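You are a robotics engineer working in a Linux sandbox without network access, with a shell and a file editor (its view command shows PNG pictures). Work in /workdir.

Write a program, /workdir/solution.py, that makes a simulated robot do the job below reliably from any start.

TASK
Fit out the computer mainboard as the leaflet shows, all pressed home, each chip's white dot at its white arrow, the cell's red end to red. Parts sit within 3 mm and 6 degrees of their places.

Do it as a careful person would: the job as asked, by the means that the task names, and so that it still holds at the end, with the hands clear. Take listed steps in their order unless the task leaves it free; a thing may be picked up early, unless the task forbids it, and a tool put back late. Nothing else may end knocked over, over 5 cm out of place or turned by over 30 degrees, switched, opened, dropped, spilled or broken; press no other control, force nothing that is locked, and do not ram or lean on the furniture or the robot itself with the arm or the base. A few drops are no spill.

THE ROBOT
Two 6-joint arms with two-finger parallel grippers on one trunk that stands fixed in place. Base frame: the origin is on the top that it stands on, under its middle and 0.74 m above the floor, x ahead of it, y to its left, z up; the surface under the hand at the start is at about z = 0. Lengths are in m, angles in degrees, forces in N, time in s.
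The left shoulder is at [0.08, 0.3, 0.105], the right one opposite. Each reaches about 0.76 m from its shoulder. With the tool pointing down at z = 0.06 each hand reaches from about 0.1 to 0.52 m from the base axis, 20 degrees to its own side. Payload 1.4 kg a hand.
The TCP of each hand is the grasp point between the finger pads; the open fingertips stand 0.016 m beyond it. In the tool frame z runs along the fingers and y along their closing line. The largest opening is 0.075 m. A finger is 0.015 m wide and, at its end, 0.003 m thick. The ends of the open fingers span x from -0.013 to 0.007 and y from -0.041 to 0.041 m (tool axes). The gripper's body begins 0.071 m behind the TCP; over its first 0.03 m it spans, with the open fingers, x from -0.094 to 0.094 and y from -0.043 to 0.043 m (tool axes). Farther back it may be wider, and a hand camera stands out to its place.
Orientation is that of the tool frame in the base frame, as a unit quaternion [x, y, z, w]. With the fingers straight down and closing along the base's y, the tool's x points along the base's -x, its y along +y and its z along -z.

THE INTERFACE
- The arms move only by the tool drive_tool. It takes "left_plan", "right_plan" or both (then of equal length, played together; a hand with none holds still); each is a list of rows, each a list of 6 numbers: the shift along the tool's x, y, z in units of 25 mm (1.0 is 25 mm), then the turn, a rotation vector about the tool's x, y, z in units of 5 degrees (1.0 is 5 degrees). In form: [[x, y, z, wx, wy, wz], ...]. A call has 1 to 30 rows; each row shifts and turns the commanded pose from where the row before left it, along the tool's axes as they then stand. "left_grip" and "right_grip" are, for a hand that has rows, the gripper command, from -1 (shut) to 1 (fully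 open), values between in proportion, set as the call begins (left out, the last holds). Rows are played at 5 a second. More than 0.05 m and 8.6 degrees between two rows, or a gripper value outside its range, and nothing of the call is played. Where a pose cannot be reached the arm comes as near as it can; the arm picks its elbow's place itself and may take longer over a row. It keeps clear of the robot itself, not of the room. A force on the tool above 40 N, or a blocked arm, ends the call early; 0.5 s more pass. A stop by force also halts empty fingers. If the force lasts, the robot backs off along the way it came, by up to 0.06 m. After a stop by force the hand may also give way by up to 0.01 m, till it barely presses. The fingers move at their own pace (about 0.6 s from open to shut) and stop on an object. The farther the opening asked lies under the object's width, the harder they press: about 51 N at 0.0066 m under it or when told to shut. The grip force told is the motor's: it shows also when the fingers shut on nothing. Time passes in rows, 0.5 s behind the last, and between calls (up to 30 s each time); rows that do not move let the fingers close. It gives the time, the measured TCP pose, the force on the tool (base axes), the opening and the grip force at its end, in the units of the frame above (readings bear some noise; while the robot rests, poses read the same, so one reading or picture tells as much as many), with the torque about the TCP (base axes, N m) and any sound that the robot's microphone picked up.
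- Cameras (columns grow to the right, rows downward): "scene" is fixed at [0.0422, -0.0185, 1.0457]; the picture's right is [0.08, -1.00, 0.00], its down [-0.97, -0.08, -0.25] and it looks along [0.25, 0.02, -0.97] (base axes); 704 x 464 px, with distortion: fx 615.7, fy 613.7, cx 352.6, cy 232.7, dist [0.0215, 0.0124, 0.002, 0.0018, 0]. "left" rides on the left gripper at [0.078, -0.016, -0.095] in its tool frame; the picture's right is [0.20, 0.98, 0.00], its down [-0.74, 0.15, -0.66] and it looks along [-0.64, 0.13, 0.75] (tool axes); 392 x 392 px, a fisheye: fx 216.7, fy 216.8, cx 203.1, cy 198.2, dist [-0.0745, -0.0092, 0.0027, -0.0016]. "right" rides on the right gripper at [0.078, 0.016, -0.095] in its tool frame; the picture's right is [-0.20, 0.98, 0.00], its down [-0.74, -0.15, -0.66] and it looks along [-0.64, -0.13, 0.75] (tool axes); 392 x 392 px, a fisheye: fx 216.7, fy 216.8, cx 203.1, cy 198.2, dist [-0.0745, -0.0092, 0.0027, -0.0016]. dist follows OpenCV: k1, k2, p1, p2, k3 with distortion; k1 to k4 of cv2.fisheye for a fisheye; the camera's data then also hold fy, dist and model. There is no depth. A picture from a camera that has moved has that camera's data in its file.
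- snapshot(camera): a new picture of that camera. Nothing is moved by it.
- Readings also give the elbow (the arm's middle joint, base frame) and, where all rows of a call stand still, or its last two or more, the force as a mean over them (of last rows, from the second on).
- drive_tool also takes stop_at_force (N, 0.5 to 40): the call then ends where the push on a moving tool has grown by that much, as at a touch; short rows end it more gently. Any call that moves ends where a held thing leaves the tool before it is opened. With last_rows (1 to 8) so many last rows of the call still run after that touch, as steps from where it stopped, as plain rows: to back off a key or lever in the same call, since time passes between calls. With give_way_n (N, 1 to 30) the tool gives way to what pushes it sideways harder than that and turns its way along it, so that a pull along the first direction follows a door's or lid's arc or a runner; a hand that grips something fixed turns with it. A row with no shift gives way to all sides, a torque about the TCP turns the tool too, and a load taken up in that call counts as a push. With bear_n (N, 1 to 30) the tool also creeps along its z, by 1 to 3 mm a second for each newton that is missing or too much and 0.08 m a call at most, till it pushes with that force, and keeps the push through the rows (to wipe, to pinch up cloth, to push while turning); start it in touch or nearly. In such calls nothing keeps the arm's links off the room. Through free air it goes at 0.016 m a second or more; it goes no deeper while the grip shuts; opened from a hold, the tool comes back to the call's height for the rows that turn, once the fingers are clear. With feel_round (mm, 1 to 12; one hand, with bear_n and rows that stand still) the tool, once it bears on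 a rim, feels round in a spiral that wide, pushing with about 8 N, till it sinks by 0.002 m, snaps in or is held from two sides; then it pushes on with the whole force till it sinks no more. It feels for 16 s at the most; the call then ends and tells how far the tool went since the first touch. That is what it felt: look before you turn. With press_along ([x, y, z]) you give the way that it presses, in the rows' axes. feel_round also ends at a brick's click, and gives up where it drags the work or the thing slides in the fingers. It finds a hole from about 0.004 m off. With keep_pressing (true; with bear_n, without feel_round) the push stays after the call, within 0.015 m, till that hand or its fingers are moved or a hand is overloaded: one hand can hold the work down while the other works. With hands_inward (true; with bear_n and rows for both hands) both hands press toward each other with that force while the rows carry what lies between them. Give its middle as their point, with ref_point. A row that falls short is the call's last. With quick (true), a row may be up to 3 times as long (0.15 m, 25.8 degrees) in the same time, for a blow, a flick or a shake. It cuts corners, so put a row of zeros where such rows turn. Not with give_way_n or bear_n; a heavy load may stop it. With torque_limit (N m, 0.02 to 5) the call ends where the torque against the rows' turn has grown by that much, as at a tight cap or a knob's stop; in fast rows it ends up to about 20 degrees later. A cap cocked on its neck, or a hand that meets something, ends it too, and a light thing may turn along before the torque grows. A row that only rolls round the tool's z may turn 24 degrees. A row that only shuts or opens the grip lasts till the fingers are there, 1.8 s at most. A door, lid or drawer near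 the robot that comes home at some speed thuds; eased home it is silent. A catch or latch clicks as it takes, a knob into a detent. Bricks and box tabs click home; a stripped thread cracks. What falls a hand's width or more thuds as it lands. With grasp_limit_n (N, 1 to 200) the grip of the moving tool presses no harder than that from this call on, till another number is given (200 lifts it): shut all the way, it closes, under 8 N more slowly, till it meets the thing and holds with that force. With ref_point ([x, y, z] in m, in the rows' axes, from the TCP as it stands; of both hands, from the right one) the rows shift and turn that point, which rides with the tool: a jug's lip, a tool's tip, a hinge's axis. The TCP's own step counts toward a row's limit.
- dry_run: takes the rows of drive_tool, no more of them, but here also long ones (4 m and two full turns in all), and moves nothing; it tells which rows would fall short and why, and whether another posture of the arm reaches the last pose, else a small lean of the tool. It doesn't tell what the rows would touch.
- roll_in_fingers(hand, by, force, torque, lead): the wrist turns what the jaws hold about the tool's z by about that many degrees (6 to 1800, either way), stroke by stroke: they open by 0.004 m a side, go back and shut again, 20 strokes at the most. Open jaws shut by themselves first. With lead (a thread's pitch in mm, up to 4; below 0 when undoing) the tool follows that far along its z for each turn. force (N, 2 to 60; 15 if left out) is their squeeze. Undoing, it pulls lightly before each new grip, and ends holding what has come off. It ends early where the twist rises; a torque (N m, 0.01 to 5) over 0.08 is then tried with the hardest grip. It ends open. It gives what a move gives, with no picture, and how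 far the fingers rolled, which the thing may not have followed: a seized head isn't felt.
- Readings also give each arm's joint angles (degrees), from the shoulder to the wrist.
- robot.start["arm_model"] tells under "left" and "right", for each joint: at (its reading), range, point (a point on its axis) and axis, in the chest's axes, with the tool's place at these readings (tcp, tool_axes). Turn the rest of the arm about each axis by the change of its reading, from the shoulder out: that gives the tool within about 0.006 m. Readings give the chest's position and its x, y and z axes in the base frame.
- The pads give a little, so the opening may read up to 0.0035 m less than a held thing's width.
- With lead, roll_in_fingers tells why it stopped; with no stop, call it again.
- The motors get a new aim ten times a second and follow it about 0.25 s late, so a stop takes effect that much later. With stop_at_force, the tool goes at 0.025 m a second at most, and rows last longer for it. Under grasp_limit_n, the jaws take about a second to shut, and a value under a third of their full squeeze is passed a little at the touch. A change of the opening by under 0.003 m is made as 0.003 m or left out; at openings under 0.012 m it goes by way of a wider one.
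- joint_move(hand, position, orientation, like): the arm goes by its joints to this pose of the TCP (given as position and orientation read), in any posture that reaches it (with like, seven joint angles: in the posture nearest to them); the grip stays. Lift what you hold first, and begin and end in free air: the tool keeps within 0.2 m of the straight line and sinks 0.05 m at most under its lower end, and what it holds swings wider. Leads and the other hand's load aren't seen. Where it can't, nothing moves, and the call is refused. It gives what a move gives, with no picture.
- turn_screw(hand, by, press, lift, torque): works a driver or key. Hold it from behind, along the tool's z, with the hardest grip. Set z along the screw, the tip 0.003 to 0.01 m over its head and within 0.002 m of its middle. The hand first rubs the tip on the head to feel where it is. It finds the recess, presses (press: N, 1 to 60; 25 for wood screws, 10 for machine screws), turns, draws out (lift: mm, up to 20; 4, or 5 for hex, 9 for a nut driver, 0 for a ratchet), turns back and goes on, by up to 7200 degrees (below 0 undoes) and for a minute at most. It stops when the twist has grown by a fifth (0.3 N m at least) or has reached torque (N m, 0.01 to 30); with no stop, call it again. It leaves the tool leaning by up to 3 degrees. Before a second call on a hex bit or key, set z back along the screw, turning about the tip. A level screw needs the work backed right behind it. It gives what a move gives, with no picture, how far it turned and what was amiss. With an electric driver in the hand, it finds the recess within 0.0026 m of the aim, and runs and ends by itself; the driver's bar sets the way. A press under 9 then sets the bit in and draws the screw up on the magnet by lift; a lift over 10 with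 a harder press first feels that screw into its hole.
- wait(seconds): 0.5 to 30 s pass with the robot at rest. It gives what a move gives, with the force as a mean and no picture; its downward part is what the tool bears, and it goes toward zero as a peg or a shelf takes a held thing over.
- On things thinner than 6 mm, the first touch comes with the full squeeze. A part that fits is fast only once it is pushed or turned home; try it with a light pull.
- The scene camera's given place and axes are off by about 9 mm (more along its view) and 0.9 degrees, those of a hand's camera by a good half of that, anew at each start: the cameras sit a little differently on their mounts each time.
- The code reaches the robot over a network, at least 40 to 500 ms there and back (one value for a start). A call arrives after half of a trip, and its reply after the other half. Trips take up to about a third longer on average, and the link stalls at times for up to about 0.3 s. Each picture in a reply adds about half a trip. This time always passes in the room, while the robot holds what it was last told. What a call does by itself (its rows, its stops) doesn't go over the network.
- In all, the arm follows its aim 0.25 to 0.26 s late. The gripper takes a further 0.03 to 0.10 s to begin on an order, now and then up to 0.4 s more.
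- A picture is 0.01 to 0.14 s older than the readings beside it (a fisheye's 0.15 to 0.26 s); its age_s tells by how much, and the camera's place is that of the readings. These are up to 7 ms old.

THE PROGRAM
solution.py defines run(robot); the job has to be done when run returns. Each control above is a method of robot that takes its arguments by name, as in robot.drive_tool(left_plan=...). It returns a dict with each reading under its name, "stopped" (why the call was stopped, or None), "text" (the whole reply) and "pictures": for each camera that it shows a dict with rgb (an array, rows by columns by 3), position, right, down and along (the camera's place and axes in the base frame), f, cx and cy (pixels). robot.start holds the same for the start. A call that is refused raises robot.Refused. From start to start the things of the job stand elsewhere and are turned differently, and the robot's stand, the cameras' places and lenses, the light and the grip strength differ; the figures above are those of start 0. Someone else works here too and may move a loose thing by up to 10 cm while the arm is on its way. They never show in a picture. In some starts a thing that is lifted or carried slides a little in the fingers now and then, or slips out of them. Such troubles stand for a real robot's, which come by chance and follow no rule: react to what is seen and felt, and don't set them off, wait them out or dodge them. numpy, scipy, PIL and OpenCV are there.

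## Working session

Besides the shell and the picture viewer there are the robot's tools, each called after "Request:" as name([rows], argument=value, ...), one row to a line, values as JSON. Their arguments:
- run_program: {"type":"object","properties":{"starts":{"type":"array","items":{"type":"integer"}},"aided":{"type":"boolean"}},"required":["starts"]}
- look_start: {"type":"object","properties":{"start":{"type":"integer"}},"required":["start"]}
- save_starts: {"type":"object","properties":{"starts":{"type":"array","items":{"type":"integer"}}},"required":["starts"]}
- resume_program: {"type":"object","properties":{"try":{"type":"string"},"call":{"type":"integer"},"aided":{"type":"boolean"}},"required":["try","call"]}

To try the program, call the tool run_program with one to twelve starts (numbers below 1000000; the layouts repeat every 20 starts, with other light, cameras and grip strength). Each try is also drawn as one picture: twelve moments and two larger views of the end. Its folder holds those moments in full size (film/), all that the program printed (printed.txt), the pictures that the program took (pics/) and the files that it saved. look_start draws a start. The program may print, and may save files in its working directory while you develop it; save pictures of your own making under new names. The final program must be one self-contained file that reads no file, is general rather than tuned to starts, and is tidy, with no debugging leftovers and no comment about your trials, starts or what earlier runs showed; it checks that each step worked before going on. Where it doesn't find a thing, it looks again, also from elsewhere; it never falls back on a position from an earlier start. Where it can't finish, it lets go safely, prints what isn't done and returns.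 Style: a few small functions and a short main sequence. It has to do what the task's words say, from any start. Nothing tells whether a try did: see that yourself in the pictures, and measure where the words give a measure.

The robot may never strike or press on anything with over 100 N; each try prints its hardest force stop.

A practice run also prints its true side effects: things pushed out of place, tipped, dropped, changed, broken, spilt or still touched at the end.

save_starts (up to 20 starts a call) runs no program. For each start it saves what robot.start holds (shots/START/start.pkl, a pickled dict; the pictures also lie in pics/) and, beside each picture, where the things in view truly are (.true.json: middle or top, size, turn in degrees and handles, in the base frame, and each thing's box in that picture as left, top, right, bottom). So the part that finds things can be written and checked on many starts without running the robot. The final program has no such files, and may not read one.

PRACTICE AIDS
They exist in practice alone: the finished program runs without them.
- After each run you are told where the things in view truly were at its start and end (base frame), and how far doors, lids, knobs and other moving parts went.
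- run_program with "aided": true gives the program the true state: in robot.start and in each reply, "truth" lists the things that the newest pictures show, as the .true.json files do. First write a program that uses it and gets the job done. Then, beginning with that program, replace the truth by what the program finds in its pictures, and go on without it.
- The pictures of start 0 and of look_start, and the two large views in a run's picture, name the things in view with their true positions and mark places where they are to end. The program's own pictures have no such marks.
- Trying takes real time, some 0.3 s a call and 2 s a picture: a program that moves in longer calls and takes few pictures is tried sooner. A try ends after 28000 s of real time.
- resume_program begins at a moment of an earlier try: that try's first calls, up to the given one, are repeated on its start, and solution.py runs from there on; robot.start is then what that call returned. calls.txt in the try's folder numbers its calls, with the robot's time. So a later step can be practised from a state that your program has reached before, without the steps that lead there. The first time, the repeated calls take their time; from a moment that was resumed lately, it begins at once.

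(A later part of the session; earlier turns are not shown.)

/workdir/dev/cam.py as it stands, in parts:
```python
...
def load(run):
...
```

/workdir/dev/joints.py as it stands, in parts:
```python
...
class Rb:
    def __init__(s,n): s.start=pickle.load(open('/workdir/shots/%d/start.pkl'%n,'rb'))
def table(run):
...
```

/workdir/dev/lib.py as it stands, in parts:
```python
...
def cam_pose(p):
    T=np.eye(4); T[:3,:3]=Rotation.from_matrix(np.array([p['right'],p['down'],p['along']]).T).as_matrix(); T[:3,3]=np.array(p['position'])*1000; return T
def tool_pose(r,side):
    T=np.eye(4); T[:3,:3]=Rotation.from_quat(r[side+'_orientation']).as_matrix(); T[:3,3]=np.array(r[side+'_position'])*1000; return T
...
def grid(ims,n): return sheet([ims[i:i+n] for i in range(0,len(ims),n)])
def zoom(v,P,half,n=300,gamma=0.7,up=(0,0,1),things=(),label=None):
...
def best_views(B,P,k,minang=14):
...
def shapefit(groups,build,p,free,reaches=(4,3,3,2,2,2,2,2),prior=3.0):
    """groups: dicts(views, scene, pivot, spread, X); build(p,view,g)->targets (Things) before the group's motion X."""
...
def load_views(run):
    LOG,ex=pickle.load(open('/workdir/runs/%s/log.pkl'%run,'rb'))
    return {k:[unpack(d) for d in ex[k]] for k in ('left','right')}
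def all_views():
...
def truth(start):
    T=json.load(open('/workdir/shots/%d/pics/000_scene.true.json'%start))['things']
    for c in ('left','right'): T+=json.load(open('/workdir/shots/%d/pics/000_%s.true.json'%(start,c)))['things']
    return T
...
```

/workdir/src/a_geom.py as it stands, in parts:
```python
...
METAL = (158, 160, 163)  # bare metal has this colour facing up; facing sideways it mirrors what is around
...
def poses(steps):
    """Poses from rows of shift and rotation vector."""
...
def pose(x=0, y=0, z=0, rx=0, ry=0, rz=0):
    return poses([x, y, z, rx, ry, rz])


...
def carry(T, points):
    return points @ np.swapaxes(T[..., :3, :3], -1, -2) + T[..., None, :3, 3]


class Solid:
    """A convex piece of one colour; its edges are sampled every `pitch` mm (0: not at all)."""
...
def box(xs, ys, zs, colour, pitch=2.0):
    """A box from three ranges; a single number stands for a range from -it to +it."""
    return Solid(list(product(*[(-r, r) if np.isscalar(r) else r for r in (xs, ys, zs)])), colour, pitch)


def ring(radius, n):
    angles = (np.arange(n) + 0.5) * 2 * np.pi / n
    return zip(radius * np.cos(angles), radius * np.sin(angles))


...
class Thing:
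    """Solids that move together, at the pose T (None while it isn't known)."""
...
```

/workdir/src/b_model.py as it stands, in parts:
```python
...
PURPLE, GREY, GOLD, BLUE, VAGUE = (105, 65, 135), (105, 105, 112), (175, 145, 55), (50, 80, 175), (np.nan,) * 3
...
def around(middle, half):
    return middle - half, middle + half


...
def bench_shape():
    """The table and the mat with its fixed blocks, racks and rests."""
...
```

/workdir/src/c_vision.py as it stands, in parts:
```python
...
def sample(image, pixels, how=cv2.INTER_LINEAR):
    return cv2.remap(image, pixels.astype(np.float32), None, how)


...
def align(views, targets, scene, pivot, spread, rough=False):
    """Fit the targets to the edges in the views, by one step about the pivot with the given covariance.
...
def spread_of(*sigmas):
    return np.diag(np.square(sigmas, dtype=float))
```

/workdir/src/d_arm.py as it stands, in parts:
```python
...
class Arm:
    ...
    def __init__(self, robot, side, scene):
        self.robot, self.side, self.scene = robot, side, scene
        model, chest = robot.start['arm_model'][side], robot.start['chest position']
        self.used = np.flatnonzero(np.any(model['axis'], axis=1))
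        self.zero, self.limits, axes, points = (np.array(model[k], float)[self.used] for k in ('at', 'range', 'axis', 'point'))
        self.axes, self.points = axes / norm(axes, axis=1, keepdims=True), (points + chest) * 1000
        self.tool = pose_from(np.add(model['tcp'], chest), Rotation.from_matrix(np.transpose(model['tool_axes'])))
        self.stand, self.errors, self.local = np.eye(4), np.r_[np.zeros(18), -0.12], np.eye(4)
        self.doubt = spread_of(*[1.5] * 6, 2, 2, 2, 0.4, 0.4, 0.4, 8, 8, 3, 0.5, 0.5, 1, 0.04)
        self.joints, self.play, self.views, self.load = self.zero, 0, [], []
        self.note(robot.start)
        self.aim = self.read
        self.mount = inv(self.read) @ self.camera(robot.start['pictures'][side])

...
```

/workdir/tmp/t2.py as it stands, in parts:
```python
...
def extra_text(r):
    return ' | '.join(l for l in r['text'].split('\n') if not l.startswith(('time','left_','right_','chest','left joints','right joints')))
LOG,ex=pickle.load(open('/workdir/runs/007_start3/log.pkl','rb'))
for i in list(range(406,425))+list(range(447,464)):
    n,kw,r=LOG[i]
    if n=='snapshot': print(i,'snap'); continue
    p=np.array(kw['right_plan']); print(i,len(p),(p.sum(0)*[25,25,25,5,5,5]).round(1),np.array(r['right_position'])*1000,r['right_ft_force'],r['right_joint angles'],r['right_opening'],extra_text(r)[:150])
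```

View /workdir/tmp/m.png

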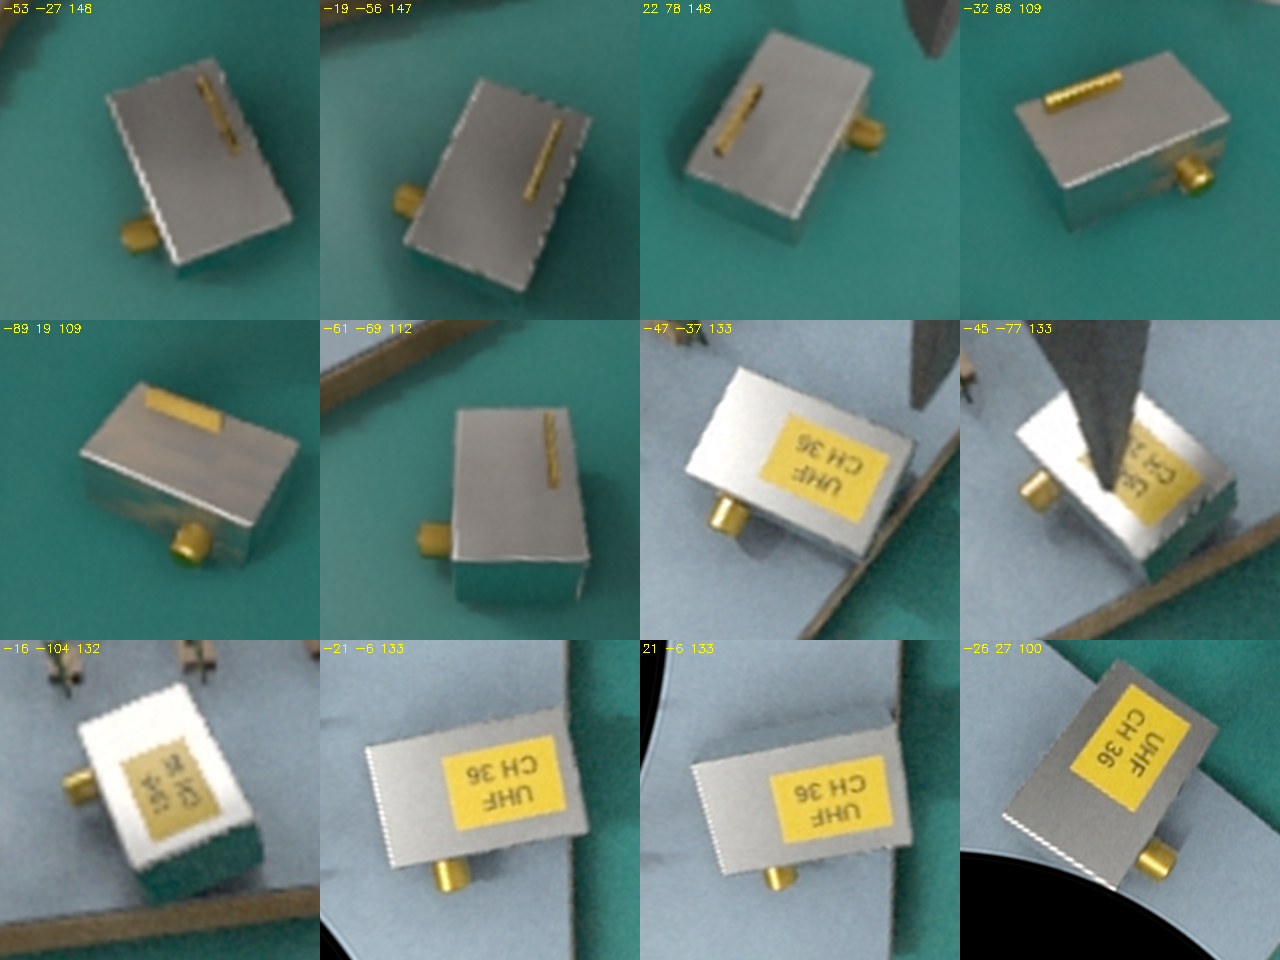

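```bash
cd /workdir && cat > tmp/t5.py <<'E'
exec(open('/workdir/dev/lib.py').read())
ims=[]
for run,st,sh in (('007_start3',3,0),('007_start7',7,0)):
    V=load_views(run)['right']; tr={t['name']:np.array(t['centre'])*1000-[363,26,0] for t in truth(st)}
    for nm in ('heat sink',):
        vs=[v for v in V if v.tag==nm]
        print(run,nm,len(vs),tr[nm])
        for v in vs[:8]: ims.append(zoom(v,tr[nm],38,320))
cv2.imwrite('/workdir/tmp/m.png',grid(ims,4))
for st in range(20):
    for t in {t['name']:t for t in truth(st) if t['name'] in('heat sink','modulator can')}.values(): print(st,{k:v for k,v in t.items() if k not in('box',)})
E
python tmp/t5.py | cut -c1-260
```

```text
007_start3 heat sink 8 [-100. -351.   21.]
007_start7 heat sink 5 [ 162. -322.   10.]
0 {'name': 'modulator can', 'centre': [0.394, -0.345, 0.021], 'size': [0.044, 0.036, 0.024], 'yaw': -175.0, 'tilt': 21, 'foot_top_z': [0.003, 0.039]}
0 {'name': 'heat sink', 'centre': [0.195, -0.231, 0.016], 'size': [0.057, 0.019, 0.018], 'yaw': -139.0, 'tilt': 15, 'foot_top_z': [0.0, 0.031]}
1 {'name': 'modulator can', 'centre': [0.343, -0.265, 0.027], 'size': [0.044, 0.036, 0.024], 'yaw': -15.0, 'tilt': 6, 'foot_top_z': [0.013, 0.041]}
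1 {'name': 'heat sink', 'centre': [0.479, -0.191, 0.016], 'size': [0.057, 0.019, 0.018], 'yaw': 160.0, 'tilt': 15, 'foot_top_z': [0.0, 0.032]}
2 {'name': 'modulator can', 'centre': [0.291, -0.436, 0.023], 'size': [0.044, 0.036, 0.024], 'yaw': -39.0, 'tilt': 13, 'foot_top_z': [0.007, 0.039]}
2 {'name': 'heat sink', 'centre': [0.395, -0.457, 0.016], 'size': [0.057, 0.019, 0.018], 'yaw': -93.0, 'tilt': 15, 'foot_top_z': [0.0, 0.032]}
3 {'name': 'modulator can', 'centre': [0.451, -0.401, 0.012], 'size': [0.044, 0.036, 0.024], 'yaw': -131.0, 'tilt': 180, 'foot_top_z': [0.0, 0.024]}
3 {'name': 'heat sink', 'centre': [0.263, -0.325, 0.021], 'size': [0.057, 0.019, 0.018], 'yaw': -105.0, 'tilt': 4, 'foot_top_z': [0.01, 0.032]}
4 {'name': 'modulator can', 'centre': [0.312, -0.326, 0.023], 'size': [0.044, 0.036, 0.024], 'yaw': 144.0, 'tilt': 13, 'foot_top_z': [0.007, 0.039]}
4 {'name': 'heat sink', 'centre': [0.394, -0.252, 0.023], 'size': [0.057, 0.019, 0.018], 'yaw': 86.0, 'tilt': 0, 'foot_top_z': [0.014, 0.032]}
5 {'name': 'modulator can', 'centre': [0.358, -0.438, 0.023], 'size': [0.044, 0.036, 0.024], 'yaw': 118.0, 'tilt': 13, 'foot_top_z': [0.007, 0.039]}
5 {'name': 'heat sink', 'centre': [0.187, -0.409, 0.01], 'size': [0.057, 0.019, 0.018], 'yaw': -74.0, 'tilt': 90, 'foot_top_z': [0.0, 0.019]}
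6 {'name': 'modulator can', 'centre': [0.503, -0.356, 0.013], 'size': [0.044, 0.036, 0.024], 'yaw': 5.0, 'tilt': 6, 'foot_top_z': [-0.001, 0.027]}
6 {'name': 'heat sink', 'centre': [0.288, -0.34, 0.02], 'size': [0.057, 0.019, 0.018], 'yaw': 153.0, 'tilt': 15, 'foot_top_z': [0.007, 0.034]}
7 {'name': 'modulator can', 'centre': [0.263, -0.321, 0.023], 'size': [0.044, 0.036, 0.024], 'yaw': 101.0, 'tilt': 13, 'foot_top_z': [0.007, 0.039]}
7 {'name': 'heat sink', 'centre': [0.525, -0.296, 0.01], 'size': [0.057, 0.019, 0.018], 'yaw': 84.0, 'tilt': 90, 'foot_top_z': [0.0, 0.019]}
8 {'name': 'modulator can', 'centre': [0.404, -0.275, 0.027], 'size': [0.044, 0.036, 0.024], 'yaw': -81.0, 'tilt': 6, 'foot_top_z': [0.013, 0.041]}
8 {'name': 'heat sink', 'centre': [0.282, -0.36, 0.01], 'size': [0.057, 0.019, 0.018], 'yaw': 10.0, 'tilt': 90, 'foot_top_z': [0.0, 0.019]}
9 {'name': 'modulator can', 'centre': [0.402, -0.254, 0.023], 'size': [0.044, 0.036, 0.024], 'yaw': -6.0, 'tilt': 13, 'foot_top_z': [0.007, 0.039]}
9 {'name': 'heat sink', 'centre': [0.219, -0.06, 0.02], 'size': [0.057, 0.019, 0.018], 'yaw': 24.0, 'tilt': 7, 'foot_top_z': [0.008, 0.032]}
10 {'name': 'modulator can', 'centre': [0.393, -0.272, 0.024], 'size': [0.044, 0.036, 0.024], 'yaw': 90.0, 'tilt': 17, 'foot_top_z': [0.007, 0.041]}
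10 {'name': 'heat sink', 'centre': [0.194, -0.148, 0.009], 'size': [0.057, 0.019, 0.018], 'yaw': 99.0, 'tilt': 0, 'foot_top_z': [0.0, 0.018]}
11 {'name': 'modulator can', 'centre': [0.528, -0.253, 0.017], 'size': [0.044, 0.036, 0.024], 'yaw': 157.0, 'tilt': 17, 'foot_top_z': [-0.002, 0.036]}
11 {'name': 'heat sink', 'centre': [0.33, -0.318, 0.023], 'size': [0.057, 0.019, 0.018], 'yaw': 46.0, 'tilt': 0, 'foot_top_z': [0.014, 0.032]}
12 {'name': 'modulator can', 'centre': [0.188, -0.053, 0.009], 'size': [0.044, 0.036, 0.024], 'yaw': -166.0, 'tilt': 13, 'foot_top_z': [-0.007, 0.025]}
12 {'name': 'heat sink', 'centre': [0.358, -0.303, 0.017], 'size': [0.057, 0.019, 0.018], 'yaw': 47.0, 'tilt': 20, 'foot_top_z': [-0.001, 0.034]}
13 {'name': 'modulator can', 'centre': [0.299, -0.455, 0.017], 'size': [0.044, 0.036, 0.024], 'yaw': -51.0, 'tilt': 22, 'foot_top_z': [-0.005, 0.039]}
13 {'name': 'heat sink', 'centre': [0.355, -0.356, 0.023], 'size': [0.057, 0.019, 0.018], 'yaw': 151.0, 'tilt': 0, 'foot_top_z': [0.014, 0.032]}
14 {'name': 'modulator can', 'centre': [0.345, -0.349, 0.019], 'size': [0.044, 0.036, 0.024], 'yaw': 39.0, 'tilt': 26, 'foot_top_z': [-0.004, 0.042]}
14 {'name': 'heat sink', 'centre': [0.256, -0.307, 0.023], 'size': [0.057, 0.019, 0.018], 'yaw': -21.0, 'tilt': 0, 'foot_top_z': [0.014, 0.032]}
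15 {'name': 'modulator can', 'centre': [0.337, -0.373, 0.009], 'size': [0.044, 0.036, 0.024], 'yaw': 116.0, 'tilt': 13, 'foot_top_z': [-0.007, 0.025]}
15 {'name': 'heat sink', 'centre': [0.532, -0.248, 0.009], 'size': [0.057, 0.019, 0.018], 'yaw': -102.0, 'tilt': 0, 'foot_top_z': [0.0, 0.018]}
16 {'name': 'modulator can', 'centre': [0.279, -0.323, 0.023], 'size': [0.044, 0.036, 0.024], 'yaw': 123.0, 'tilt': 13, 'foot_top_z': [0.007, 0.039]}
16 {'name': 'heat sink', 'centre': [0.501, -0.353, 0.017], 'size': [0.057, 0.019, 0.018], 'yaw': 61.0, 'tilt': 18, 'foot_top_z': [-0.001, 0.034]}
17 {'name': 'modulator can', 'centre': [0.352, -0.363, 0.018], 'size': [0.044, 0.036, 0.024], 'yaw': 2.0, 'tilt': 90, 'foot_top_z': [0.0, 0.036]}
17 {'name': 'heat sink', 'centre': [0.368, -0.209, 0.023], 'size': [0.057, 0.019, 0.018], 'yaw': -90.0, 'tilt': 0, 'foot_top_z': [0.014, 0.032]}
18 {'name': 'modulator can', 'centre': [0.305, -0.317, 0.023], 'size': [0.044, 0.036, 0.024], 'yaw': 87.0, 'tilt': 13, 'foot_top_z': [0.007, 0.039]}
18 {'name': 'heat sink', 'centre': [0.517, -0.354, 0.009], 'size': [0.057, 0.019, 0.018], 'yaw': 45.0, 'tilt': 0, 'foot_top_z': [0.0, 0.018]}
19 {'name': 'modulator can', 'centre': [0.364, -0.347, 0.021], 'size': [0.044, 0.036, 0.024], 'yaw': -129.0, 'tilt': 41, 'foot_top_z': [-0.007, 0.048]}
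19 {'name': 'heat sink', 'centre': [0.458, -0.364, 0.016], 'size': [0.057, 0.019, 0.018], 'yaw': 57.0, 'tilt': 15, 'foot_top_z': [0.0, 0.031]}
```

View /workdir/tmp/m.png

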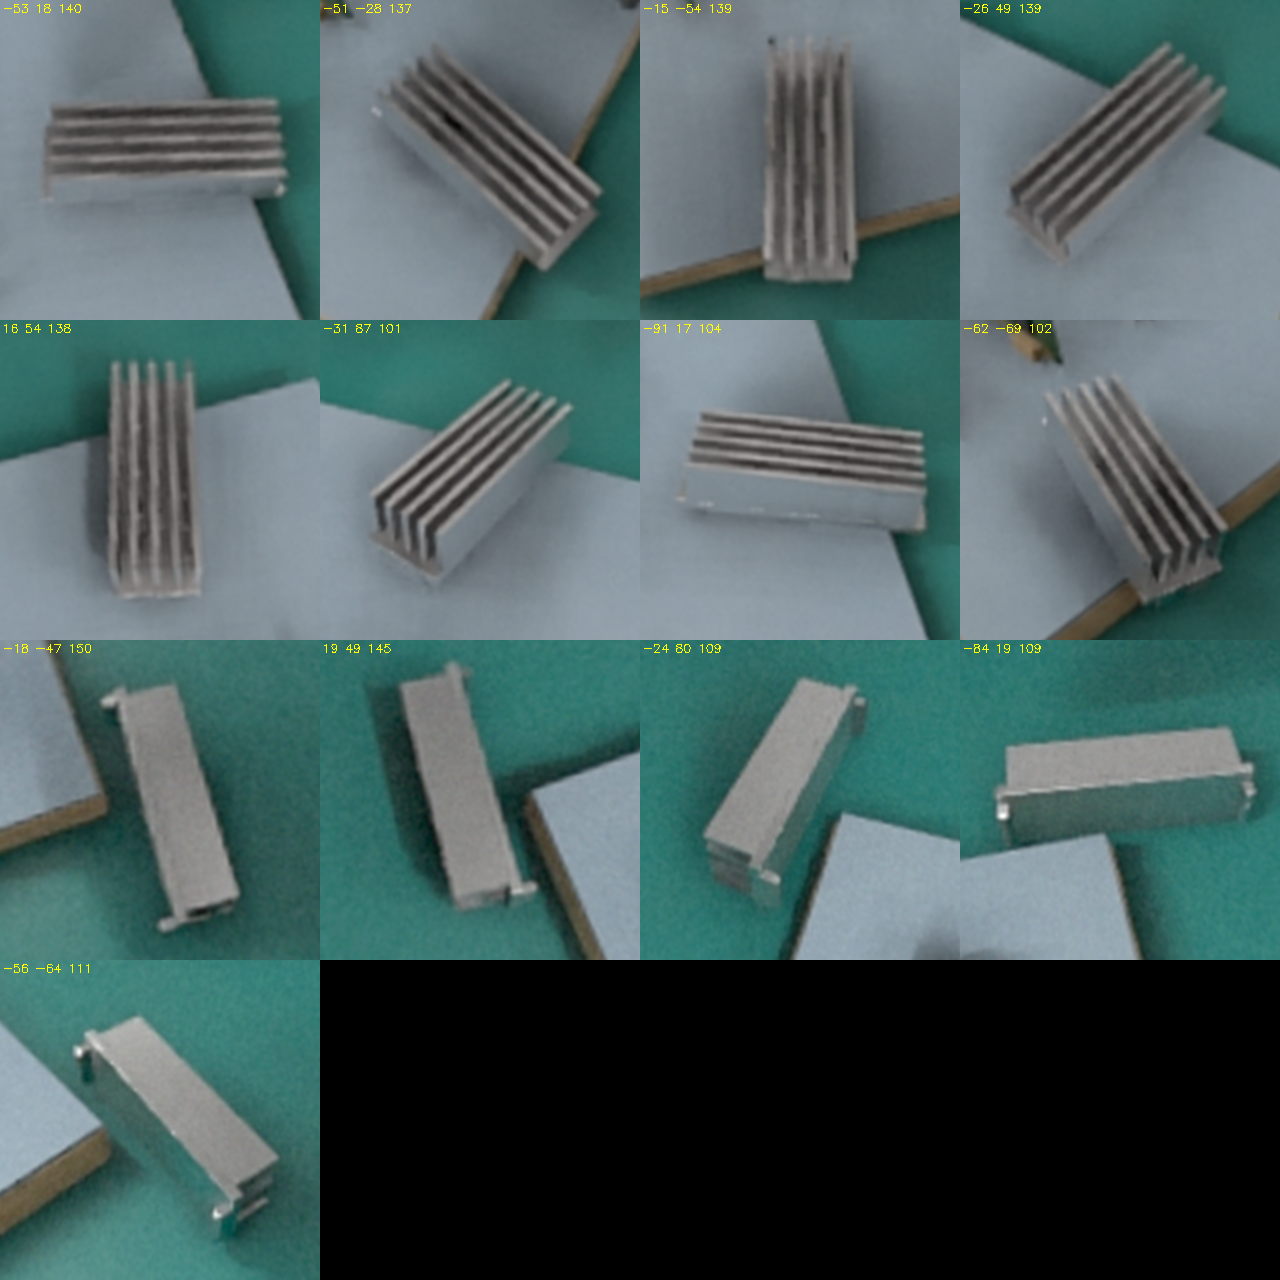

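```bash
cd /workdir && cat > dev/fitloose.py <<'E'
exec(open('/workdir/dev/lib.py').read())
YELLOW=(215,185,60)
def mod(p):
    return [box(p['w'],22,(-p['h'],0),METAL,1.2), box((p['lx0'],p['lx1']),(p['ly0'],p['ly1']),(0,0.05),YELLOW,1),
      box(around(p['bx'],0.7),(p['by0'],p['by1']),(-p['h']-p['bd'],-p['h']),GOLD,1),
      Solid([(x,p['jy']+a,p['jz']+b) for a,b in ring(p['jr'],12) for x in (p['w'],p['jx'])],GOLD,1)]
p=dict(w=14,h=19,lx0=-9.5,lx1=9.5,ly0=-5,ly1=18.5,bx=-7.7,by0=-3,by1=17,bd=5,jy=-12,jz=-9.5,jr=4,jx=22)
bench=Thing(bench_shape(),pose())
groups=[];ims=[]
for run,st in (('007_start3',3),('007_start7',7)):
    V=[v for v in load_views(run)['right'] if v.tag=='modulator can']; t=[t for t in truth(st) if t['name']=='modulator can'][0]
    c=np.array(t['centre'])*1000-[363,26,0]+([0,54,0] if st==7 else 0)
    b=Thing(bench_shape(),pose(0,54 if st==7 else 0))
    for v in V:
        best=None
        for flip in (90,-90):
            T=pose(*c,rz=t['yaw']+flip)@(pose(ry=180) if st==3 else pose(ry=13))@pose(-4,0,12); th=Thing(mod(p),T)
            piv=T@pose(z=-10); off,_,fit,n=align([v],[th],[b,th],piv,spread_of(5,5,4,3,3,3),True)
            if best is None or n>best[0]: best=(n,fit,piv@poses(off)@inv(piv)@T,flip)
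        print(st,best[0],round(best[1],2),best[3])
        if best[1]>0.3: groups.append(dict(views=[v],scene=[b],pivot=best[2]@pose(z=-10),spread=spread_of(5,5,4,3,3,3),T=best[2]))
build=lambda p,v,g:[Thing(mod(p),g['T'])]
shapefit(groups,build,p,[k for k in p if k not in('h',)],prior=1.0)
for g in groups:
    T=g['pivot']@poses(g['x'])@inv(g['pivot'])@g['T']; ims.append(zoom(g['views'][0],(T@[0,0,-10,1])[:3],34,320,things=[Thing(mod(p),T)]))
cv2.imwrite('/workdir/tmp/m.png',grid(ims[:12],4))
for st in range(20):
    print(st,[(t['name'][:7],t['centre'],t['size']) for t in {t['name']:t for t in truth(st) if 'leaf' in t['name'] or 'mainb' in t['name']}.values()])
E
python dev/fitloose.py | cut -c1-260
```

```text
3 70 0.62 90
3 85 0.54 90
3 89 0.7 90
3 59 0.76 90
3 52 0.5 -90
3 119 0.75 90
7 152 0.64 -90
7 72 0.39 90
7 8 0.03 90
7 139 0.57 -90
7 169 0.71 90
7 69 0.26 90
7 127 0.51 90
7 92 0.42 90
median 0.111 n 1503
w=14.05, lx0=-9.98(0.2), lx1=8.24, ly0=-5.00, ly1=18.51, bx=-8.18, by0=-4.43(0.2), by1=16.80(0.3), bd=5.09, jy=-12.46(0.2), jz=-9.39(0.3), jr=4.52, jx=21.13(0.2)
0 []
1 []
2 []
3 []
4 []
5 []
6 []
7 []
8 []
9 []
10 []
11 []
12 []
13 []
14 []
15 []
16 []
17 []
18 []
19 []
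```

View /workdir/tmp/m.png

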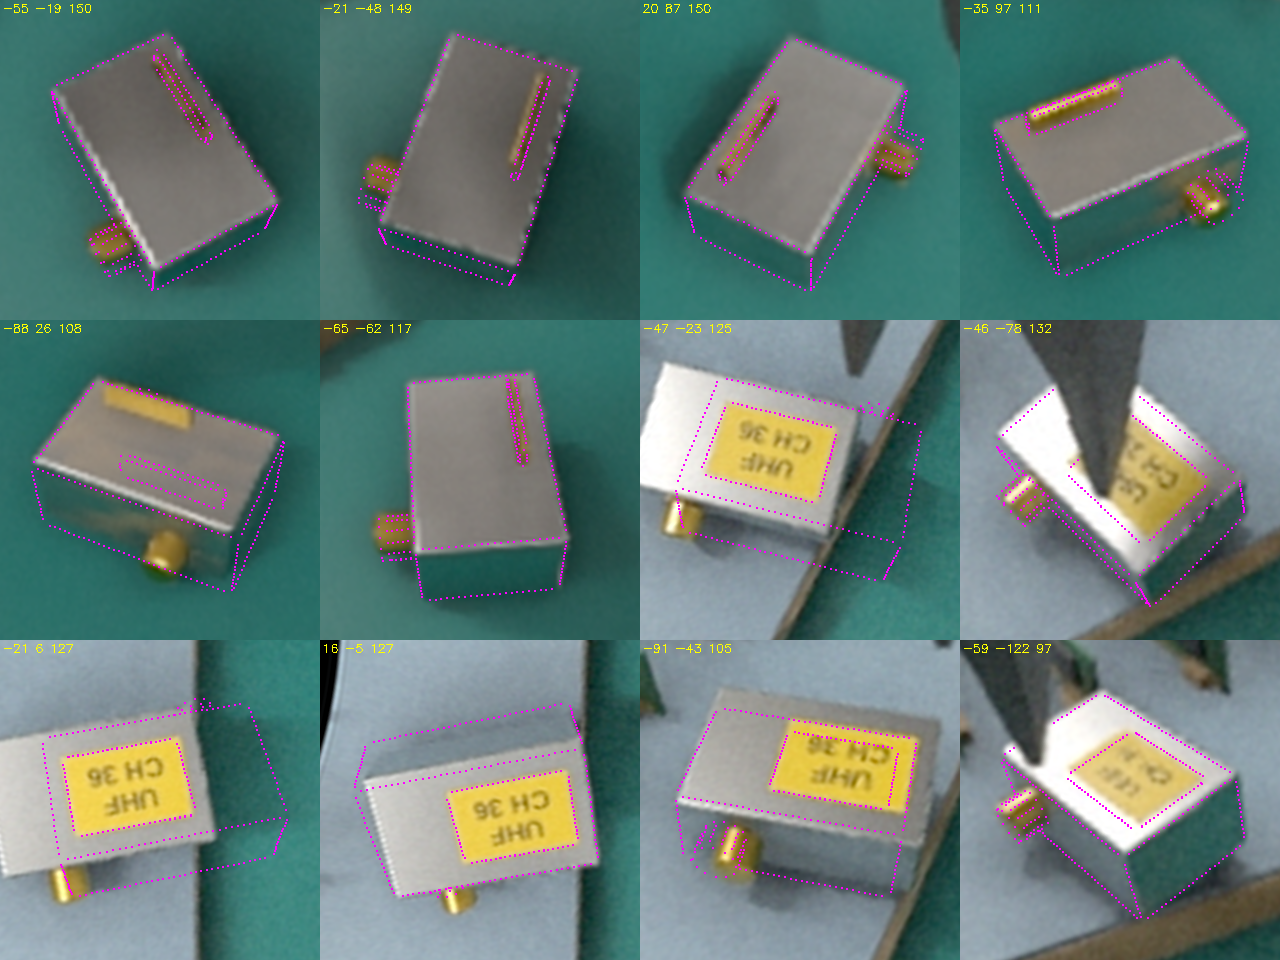

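```bash
cd /workdir && cat > dev/fitloose.py <<'E'
exec(open('/workdir/dev/lib.py').read())
YELLOW=(215,185,60); DARK=(75,75,75)
def mod(p):
    return [box(p['w'],p['l'],(-p['h'],0),METAL,1.2), box((p['lx0'],p['lx1']),(p['ly0'],p['ly1']),(0,0.05),YELLOW,1),
      box(around(p['bx'],0.7),(p['by0'],p['by1']),(-p['h']-p['bd'],-p['h']),GOLD,1),
      Solid([(x,p['jy']+a,p['jz']+b) for a,b in ring(p['jr'],12) for x in (p['w'],p['jx'])],GOLD,1)]
p=dict(w=14,l=22,h=19,lx0=-9,lx1=9,ly0=-5,ly1=18.5,bx=-7.7,by0=-4,by1=17,bd=5,jy=-12,jz=-9.5,jr=4.3,jx=21.5)
groups=[];ims=[]
AV=all_views()
def add(V,b,T,sp,shape,zc):
    th=Thing(shape,T); piv=T@pose(z=zc); off,_,fit,n=align(V,[th],[b,th],piv,sp,True); T=piv@poses(off)@inv(piv)@T
    print(len(V),n,round(fit,2),off)
    if fit>0.35: groups.append(dict(views=V,scene=[b],pivot=T@pose(z=zc),spread=sp,T=T))
if sys.argv[1]=='m':
  for run,st in (('007_start3',3),('007_start7',7),('',14),('',18)):
    t=[t for t in truth(st) if t['name']=='modulator can'][0]
    c=np.array(t['centre'])*1000-[363,26,0]+([0,54,0] if st==7 else 0)
    b=Thing(bench_shape(),pose(0,54 if st==7 else 0))
    T=pose(*c,rz=t['yaw']+90)@(pose(ry=180) if st==3 else pose(ry=13))@pose(-4,0,12)
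    if run:
        for v in [v for v in load_views(run)['right'] if v.tag=='modulator can']: add([v],b,T,spread_of(5,5,3,.4,.4,2),mod(p),-10)
    else: add(best_views([v for v in AV if v.start==st],c,8),b,T,spread_of(3,3,3,*([12,12] if st==14 else [1,1]),3),mod(p),-10)
  build=lambda p,v,g:[Thing(mod(p),g['T'])]
  shapefit(groups,build,p,[k for k in p if k not in('h',)],prior=1.0); shape=mod
else:
  def hs(p):
    S=[box(p['w'],p['l'],(-p['h']-p['t'],-p['h']),METAL,1.2)]
    S+=[box(around(k*p['pitch'],p['f']),p['fl'],(-p['h'],0),METAL,1.2) for k in (-2,-1,0,1,2)]
    S+=[box(p['pitch']*2,p['fl']-2,(-p['h'],-1),DARK,0)]
    S+=[box(p['tw'],(s*p['ti'],s*p['l']),(-18,-p['h']-p['t']),METAL,1) for s in (-1,1)]
    return S
  p=dict(w=9.5,l=28.5,h=12,t=2,pitch=4.3,f=.7,fl=26,tw=6,ti=26.5)
  for run,st in (('007_start3',3),('007_start7',7),('',14),('',18)):
    t=[t for t in truth(st) if t['name']=='heat sink'][0]
    c=np.array(t['centre'])*1000-[363,26,0]+([0,4,0] if st==3 else 0)
    b=Thing(bench_shape(),pose(0,54 if st==7 else 0))
    T=pose(*c,rz=t['yaw']+90)@(pose(ry=int(sys.argv[2])) if st==7 else pose())@pose(0,0,9)
    if run:
        for v in [v for v in load_views(run)['right'] if v.tag=='heat sink']: add([v],b,T,spread_of(4,4,2,*([4,.4,2] if st==3 else [.5,.5,.5])),hs(p),-9)
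    else: add(best_views([v for v in AV if v.start==st],c,8),b,T,spread_of(3,3,3,1,1,3),hs(p),-9)
  build=lambda p,v,g:[Thing(hs(p),g['T'])]
  shapefit(groups,build,p,[k for k in p if k not in('l',)],prior=.7); shape=hs
for g in groups:
  for v in g['views'][:3]:
    T=g['pivot']@poses(g['x'])@inv(g['pivot'])@g['T']; ims.append(zoom(v,(T@[0,0,-10,1])[:3],34,256,things=[Thing(shape(p),T)]))
cv2.imwrite('/workdir/tmp/%s.png'%sys.argv[1],grid(ims[:20],5))
E
python dev/fitloose.py m | cut -c1-260 & python dev/fitloose.py h 90 > tmp/h.txt; wait; cat tmp/h.txt
```

```text
1 75 0.65 [-2.96 -4.24  0.41 -0.    0.    0.22]
1 66 0.6 [-3.13 -5.7  -0.7  -0.01 -0.    0.2 ]
1 91 0.71 [-3.03 -5.63  0.9  -0.01  0.03  0.11]
1 62 0.82 [-3.59 -4.63  0.06 -0.02 -0.    0.23]
1 46 0.63 [-1.69 -5.18 -0.98 -0.02 -0.01 -0.38]
1 123 0.77 [-4.21 -3.18  2.04  0.01 -0.02  0.33]
1 155 0.69 [-0.55 -1.3  -8.89 -0.03 -0.08 -0.13]
1 72 0.41 [ 1.96 -0.48 -1.8   0.06  0.03  0.93]
1 10 0.04 [ 0.9   0.82 -0.22  0.    0.    0.07]
1 138 0.52 [  1.33   1.2  -11.24  -0.02   0.02   0.62]
1 163 0.7 [  5.06   2.25 -10.22  -0.01   0.19   0.02]
1 62 0.24 [-1.29  2.04 -0.23  0.   -0.03 -1.17]
1 144 0.59 [-7.19 -4.13 -8.93  0.02 -0.07  0.48]
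1 92 0.43 [ 0.27 -1.08 -1.53  0.09 -0.02  0.47]
8 801 0.78 [ -1.71  -0.02  -1.36 -15.3  -35.6    0.35]
7 896 0.63 [0.83 0.24 0.48 1.33 1.01 0.46]
median 0.171 n 3657
w=13.75, l=21.69, lx0=-8.75, lx1=8.30, ly0=-5.86, ly1=18.40, bx=-7.79, by0=-4.41(0.2), by1=16.79(0.3), bd=4.95, jy=-11.75, jz=-9.42(0.2), jr=4.37, jx=21.11
1 69 0.32 [-10.01   2.59  -0.93   1.99  -0.02  -0.95]
1 83 0.39 [-5.97  1.99  0.37  1.27 -0.03 -1.26]
1 189 0.44 [-5.5   0.06  0.79 -0.26 -0.02 -0.54]
1 60 0.23 [-10.08   4.26  -1.04   1.02  -0.02  -1.1 ]
1 133 0.29 [-10.68  -1.38   0.31   0.1    0.05  -0.57]
1 32 0.15 [-20.34   6.96  -3.16   3.26  -0.04  -1.09]
1 95 0.7 [-2.06 -5.13  0.52  3.53 -0.05 -0.86]
1 26 0.12 [-17.98   0.36  -0.88   1.1   -0.03  -1.41]
1 99 0.93 [ 4.01 -0.2  -5.53  0.02  0.2  -0.01]
1 79 0.86 [ 0.57  3.99 -6.29  0.26 -0.07  0.04]
1 44 0.83 [-5.78 -1.93 -4.44  0.12 -0.04 -0.06]
1 47 0.8 [-5.34  1.96 -1.17 -0.04 -0.01  0.04]
1 47 0.85 [-3.35  4.83 -3.38 -0.11 -0.03  0.09]
7 191 0.49 [-9.31  0.89  2.11 -0.13 -0.29  0.36]
7 184 0.64 [-0.76  0.2   1.51 -0.19  0.04  0.14]
median 0.112 n 1734
w=9.94(0.2), h=12.39(0.2), t=1.41(0.2), pitch=4.44, f=0.85, fl=25.87, tw=5.89(0.3), ti=26.44(0.3)
```

View /workdir/tmp/h.png

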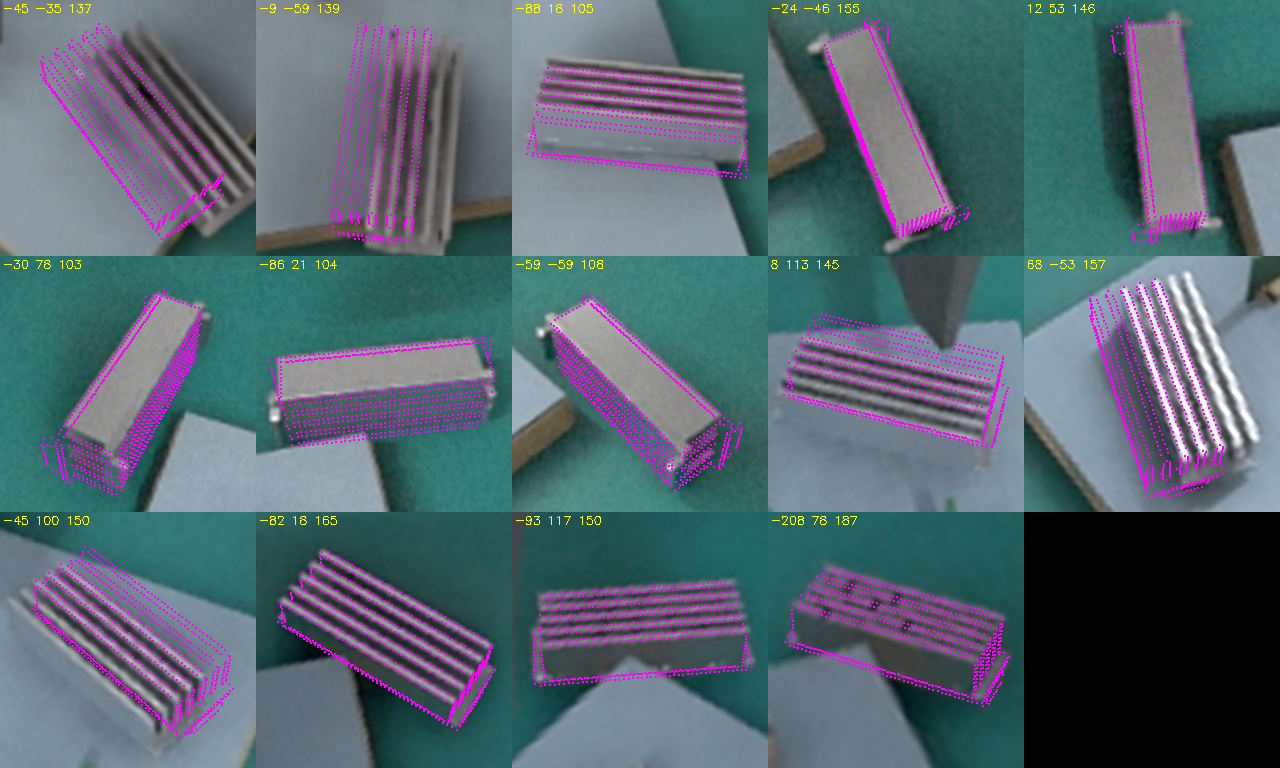

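```bash
cd /workdir && cat > tmp/t6.py <<'E'
exec(open('/workdir/dev/lib.py').read())
ims=[]
B=[]
for run in ('006_start0','006_start14','007_start3','007_start7'):
    V=load_views(run)['left'][:(30 if run[:3]=='007' else 12)]; V=[v for v in V if v.fit>0.65]
    for v in best_views(V,(-40,320,28.8),2): ims.append(zoom(v,(-40,320,28.8),30,320,gamma=1.6,up=(1,0,0)))
AV=all_views()
for v in best_views(AV,(54,-119,32.6),4): ims.append(zoom(v,(54,-119,32.6),28,320,gamma=.45,up=(1,0,0)))
cv2.imwrite('/workdir/tmp/m.png',grid(ims,4))
ims=[cv2.resize(cv2.imread('/workdir/shots/%d/pics/000_scene.png'%s),None,fx=.6,fy=.6,interpolation=cv2.INTER_AREA) for s in (0,1,2,10,13,17)]
cv2.imwrite('/workdir/tmp/s.png',grid(ims,3))
E
python tmp/t6.py
```

```text
(no output)
```

View /workdir/tmp/m.png

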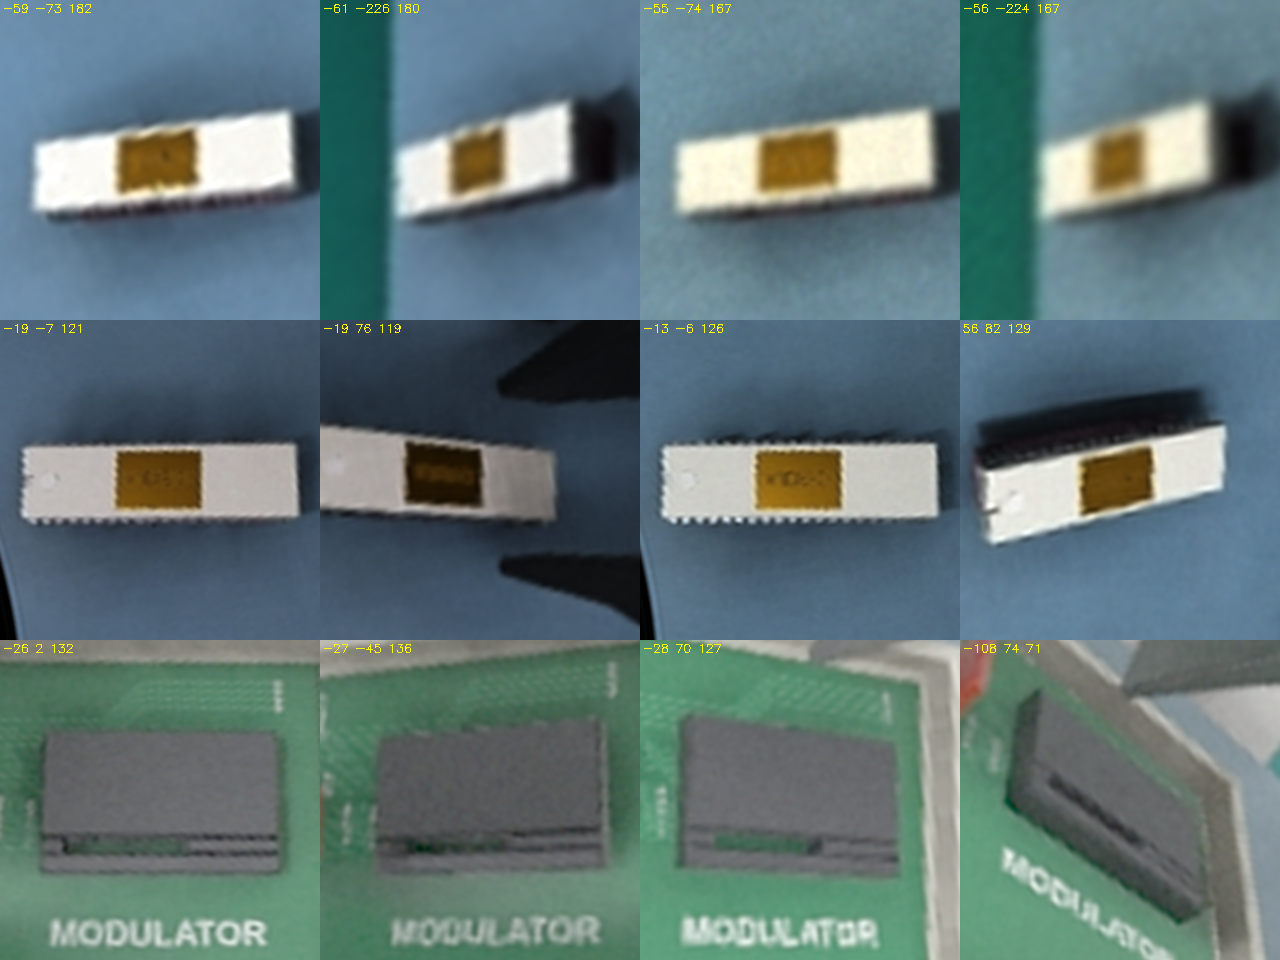

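View /workdir/tmp/s.png

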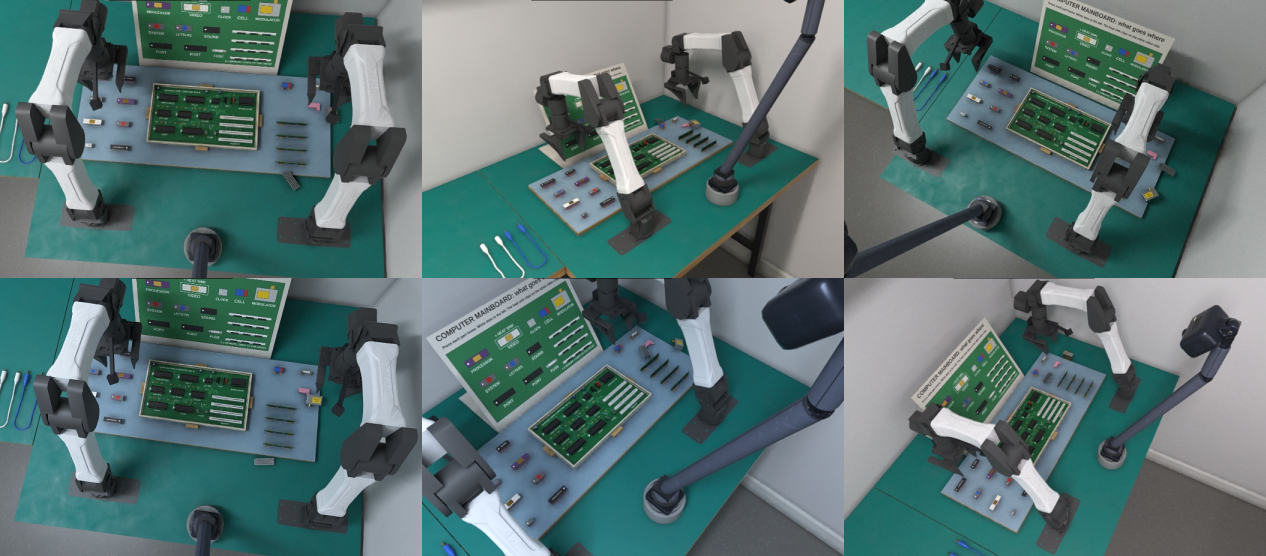

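```bash
cd /workdir && cat > tmp/t7.py <<'E'
exec(open('/workdir/dev/lib.py').read())
def extra_text(r):
    return ' | '.join(l for l in r['text'].split('\n') if not l.startswith(('time','left_','right_','chest','left joints','right joints')))
LOG,ex=pickle.load(open('/workdir/runs/007_start3/log.pkl','rb'))
for i in range(244,256):
    n,kw,r=LOG[i]
    if n=='snapshot': continue
    T=tool_pose(r,'right'); print(i,T[:3,3],'x',T[:3,0],'z',T[:3,2],r['right_ft_force'],r['right_moment'],extra_text(r)[:100])
for n,kw,r in LOG[470:]:
    for t in r.get('truth',[]):
        if 'cell' in t['name']: print(t['centre'],t['foot_top_z'],end='; ')
print()
# top-down pictures of the table plane from the scene camera
ims=[]
for s in (0,2,3,5,7,10,13,15):
    p=pickle.load(open('/workdir/shots/%d/start.pkl'%s,'rb'))['pictures']['scene']
    X,Y=np.meshgrid(np.arange(850,-150,-3.),np.arange(750,-750,-3.),indexing='ij'); P=np.stack([X,Y,0*X],-1).reshape(-1,3)
    L=carry(inv(cam_pose(p)),P); uv=cv2.projectPoints(L,np.zeros(3),np.zeros(3),np.array([[p['f'],0,p['cx']],[0,p['fy'],p['cy']],[0,0,1.]]),np.array(p['dist'],float))[0].reshape(*X.shape,2)
    im=sample(p['rgb'][...,::-1].copy(),uv)
    for y in range(-700,701,100): cv2.line(im,((750-y)//3,0),((750-y)//3,8 if y%500 else 333),(0,255,255))
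    for x in range(0,801,100): cv2.line(im,(0,(850-x)//3),(8 if x%500 else 500,(850-x)//3),(0,255,255))
    cv2.putText(im,str(s),(10,25),0,.7,(0,0,255),2); ims.append(im)
cv2.imwrite('/workdir/tmp/s.png',grid(ims,3))
E
python tmp/t7.py
```

```text
244 [ 466.8 -380.    61.1] x [-0.71 -0.71  0.02] z [-0.03  0.   -1.  ] [-2.8, 0.9, -0.7] [0.07, -0.01, -0.02] 
246 [ 449.5 -373.1   58.3] x [-0.01 -1.    0.01] z [-0.04 -0.01 -1.  ] [4.8, -1.0, 0.8] [-0.02, -0.02, -0.06] 
248 [ 461.9 -396.9   59. ] x [-0.07  1.    0.02] z [-0.02  0.02 -1.  ] [2.7, 4.8, -0.2] [0.0, -0.07, 0.01] the right forearm leant on something, up to 11 N
250 [ 458.3 -412.    57.7] x [-0.46  0.81 -0.37] z [ 0.16 -0.33 -0.93] [2.7, 0.7, -0.7] [0.0, 0.05, -0.05] the right forearm leant on something, up to 8 N
252 [ 475.  -393.7   59.9] x [-0.93  0.01 -0.38] z [ 0.38  0.01 -0.93] [1.9, -0.5, -1.0] [-0.02, 0.03, -0.02] 
254 [ 461.8 -374.4   65.8] x [-0.47 -0.79 -0.4 ] z [ 0.18  0.36 -0.91] [-0.6, 0.7, -0.6] [-0.01, 0.02, -0.01] 
[0.416, -0.039, 0.05] [0.04, 0.059]; [0.416, -0.039, 0.051] [0.041, 0.06]; [0.417, -0.038, 0.05] [0.04, 0.059]; [0.417, -0.038, 0.052] [0.043, 0.062]; [0.415, -0.039, 0.048] [0.039, 0.057]; [0.416, -0.039, 0.049] [0.039, 0.058]; [0.418, -0.037, 0.039] [0.03, 0.049]; [0.418, -0.037, 0.039] [0.03, 0.049]; [0.418, -0.037, 0.039] [0.03, 0.049]; 
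```

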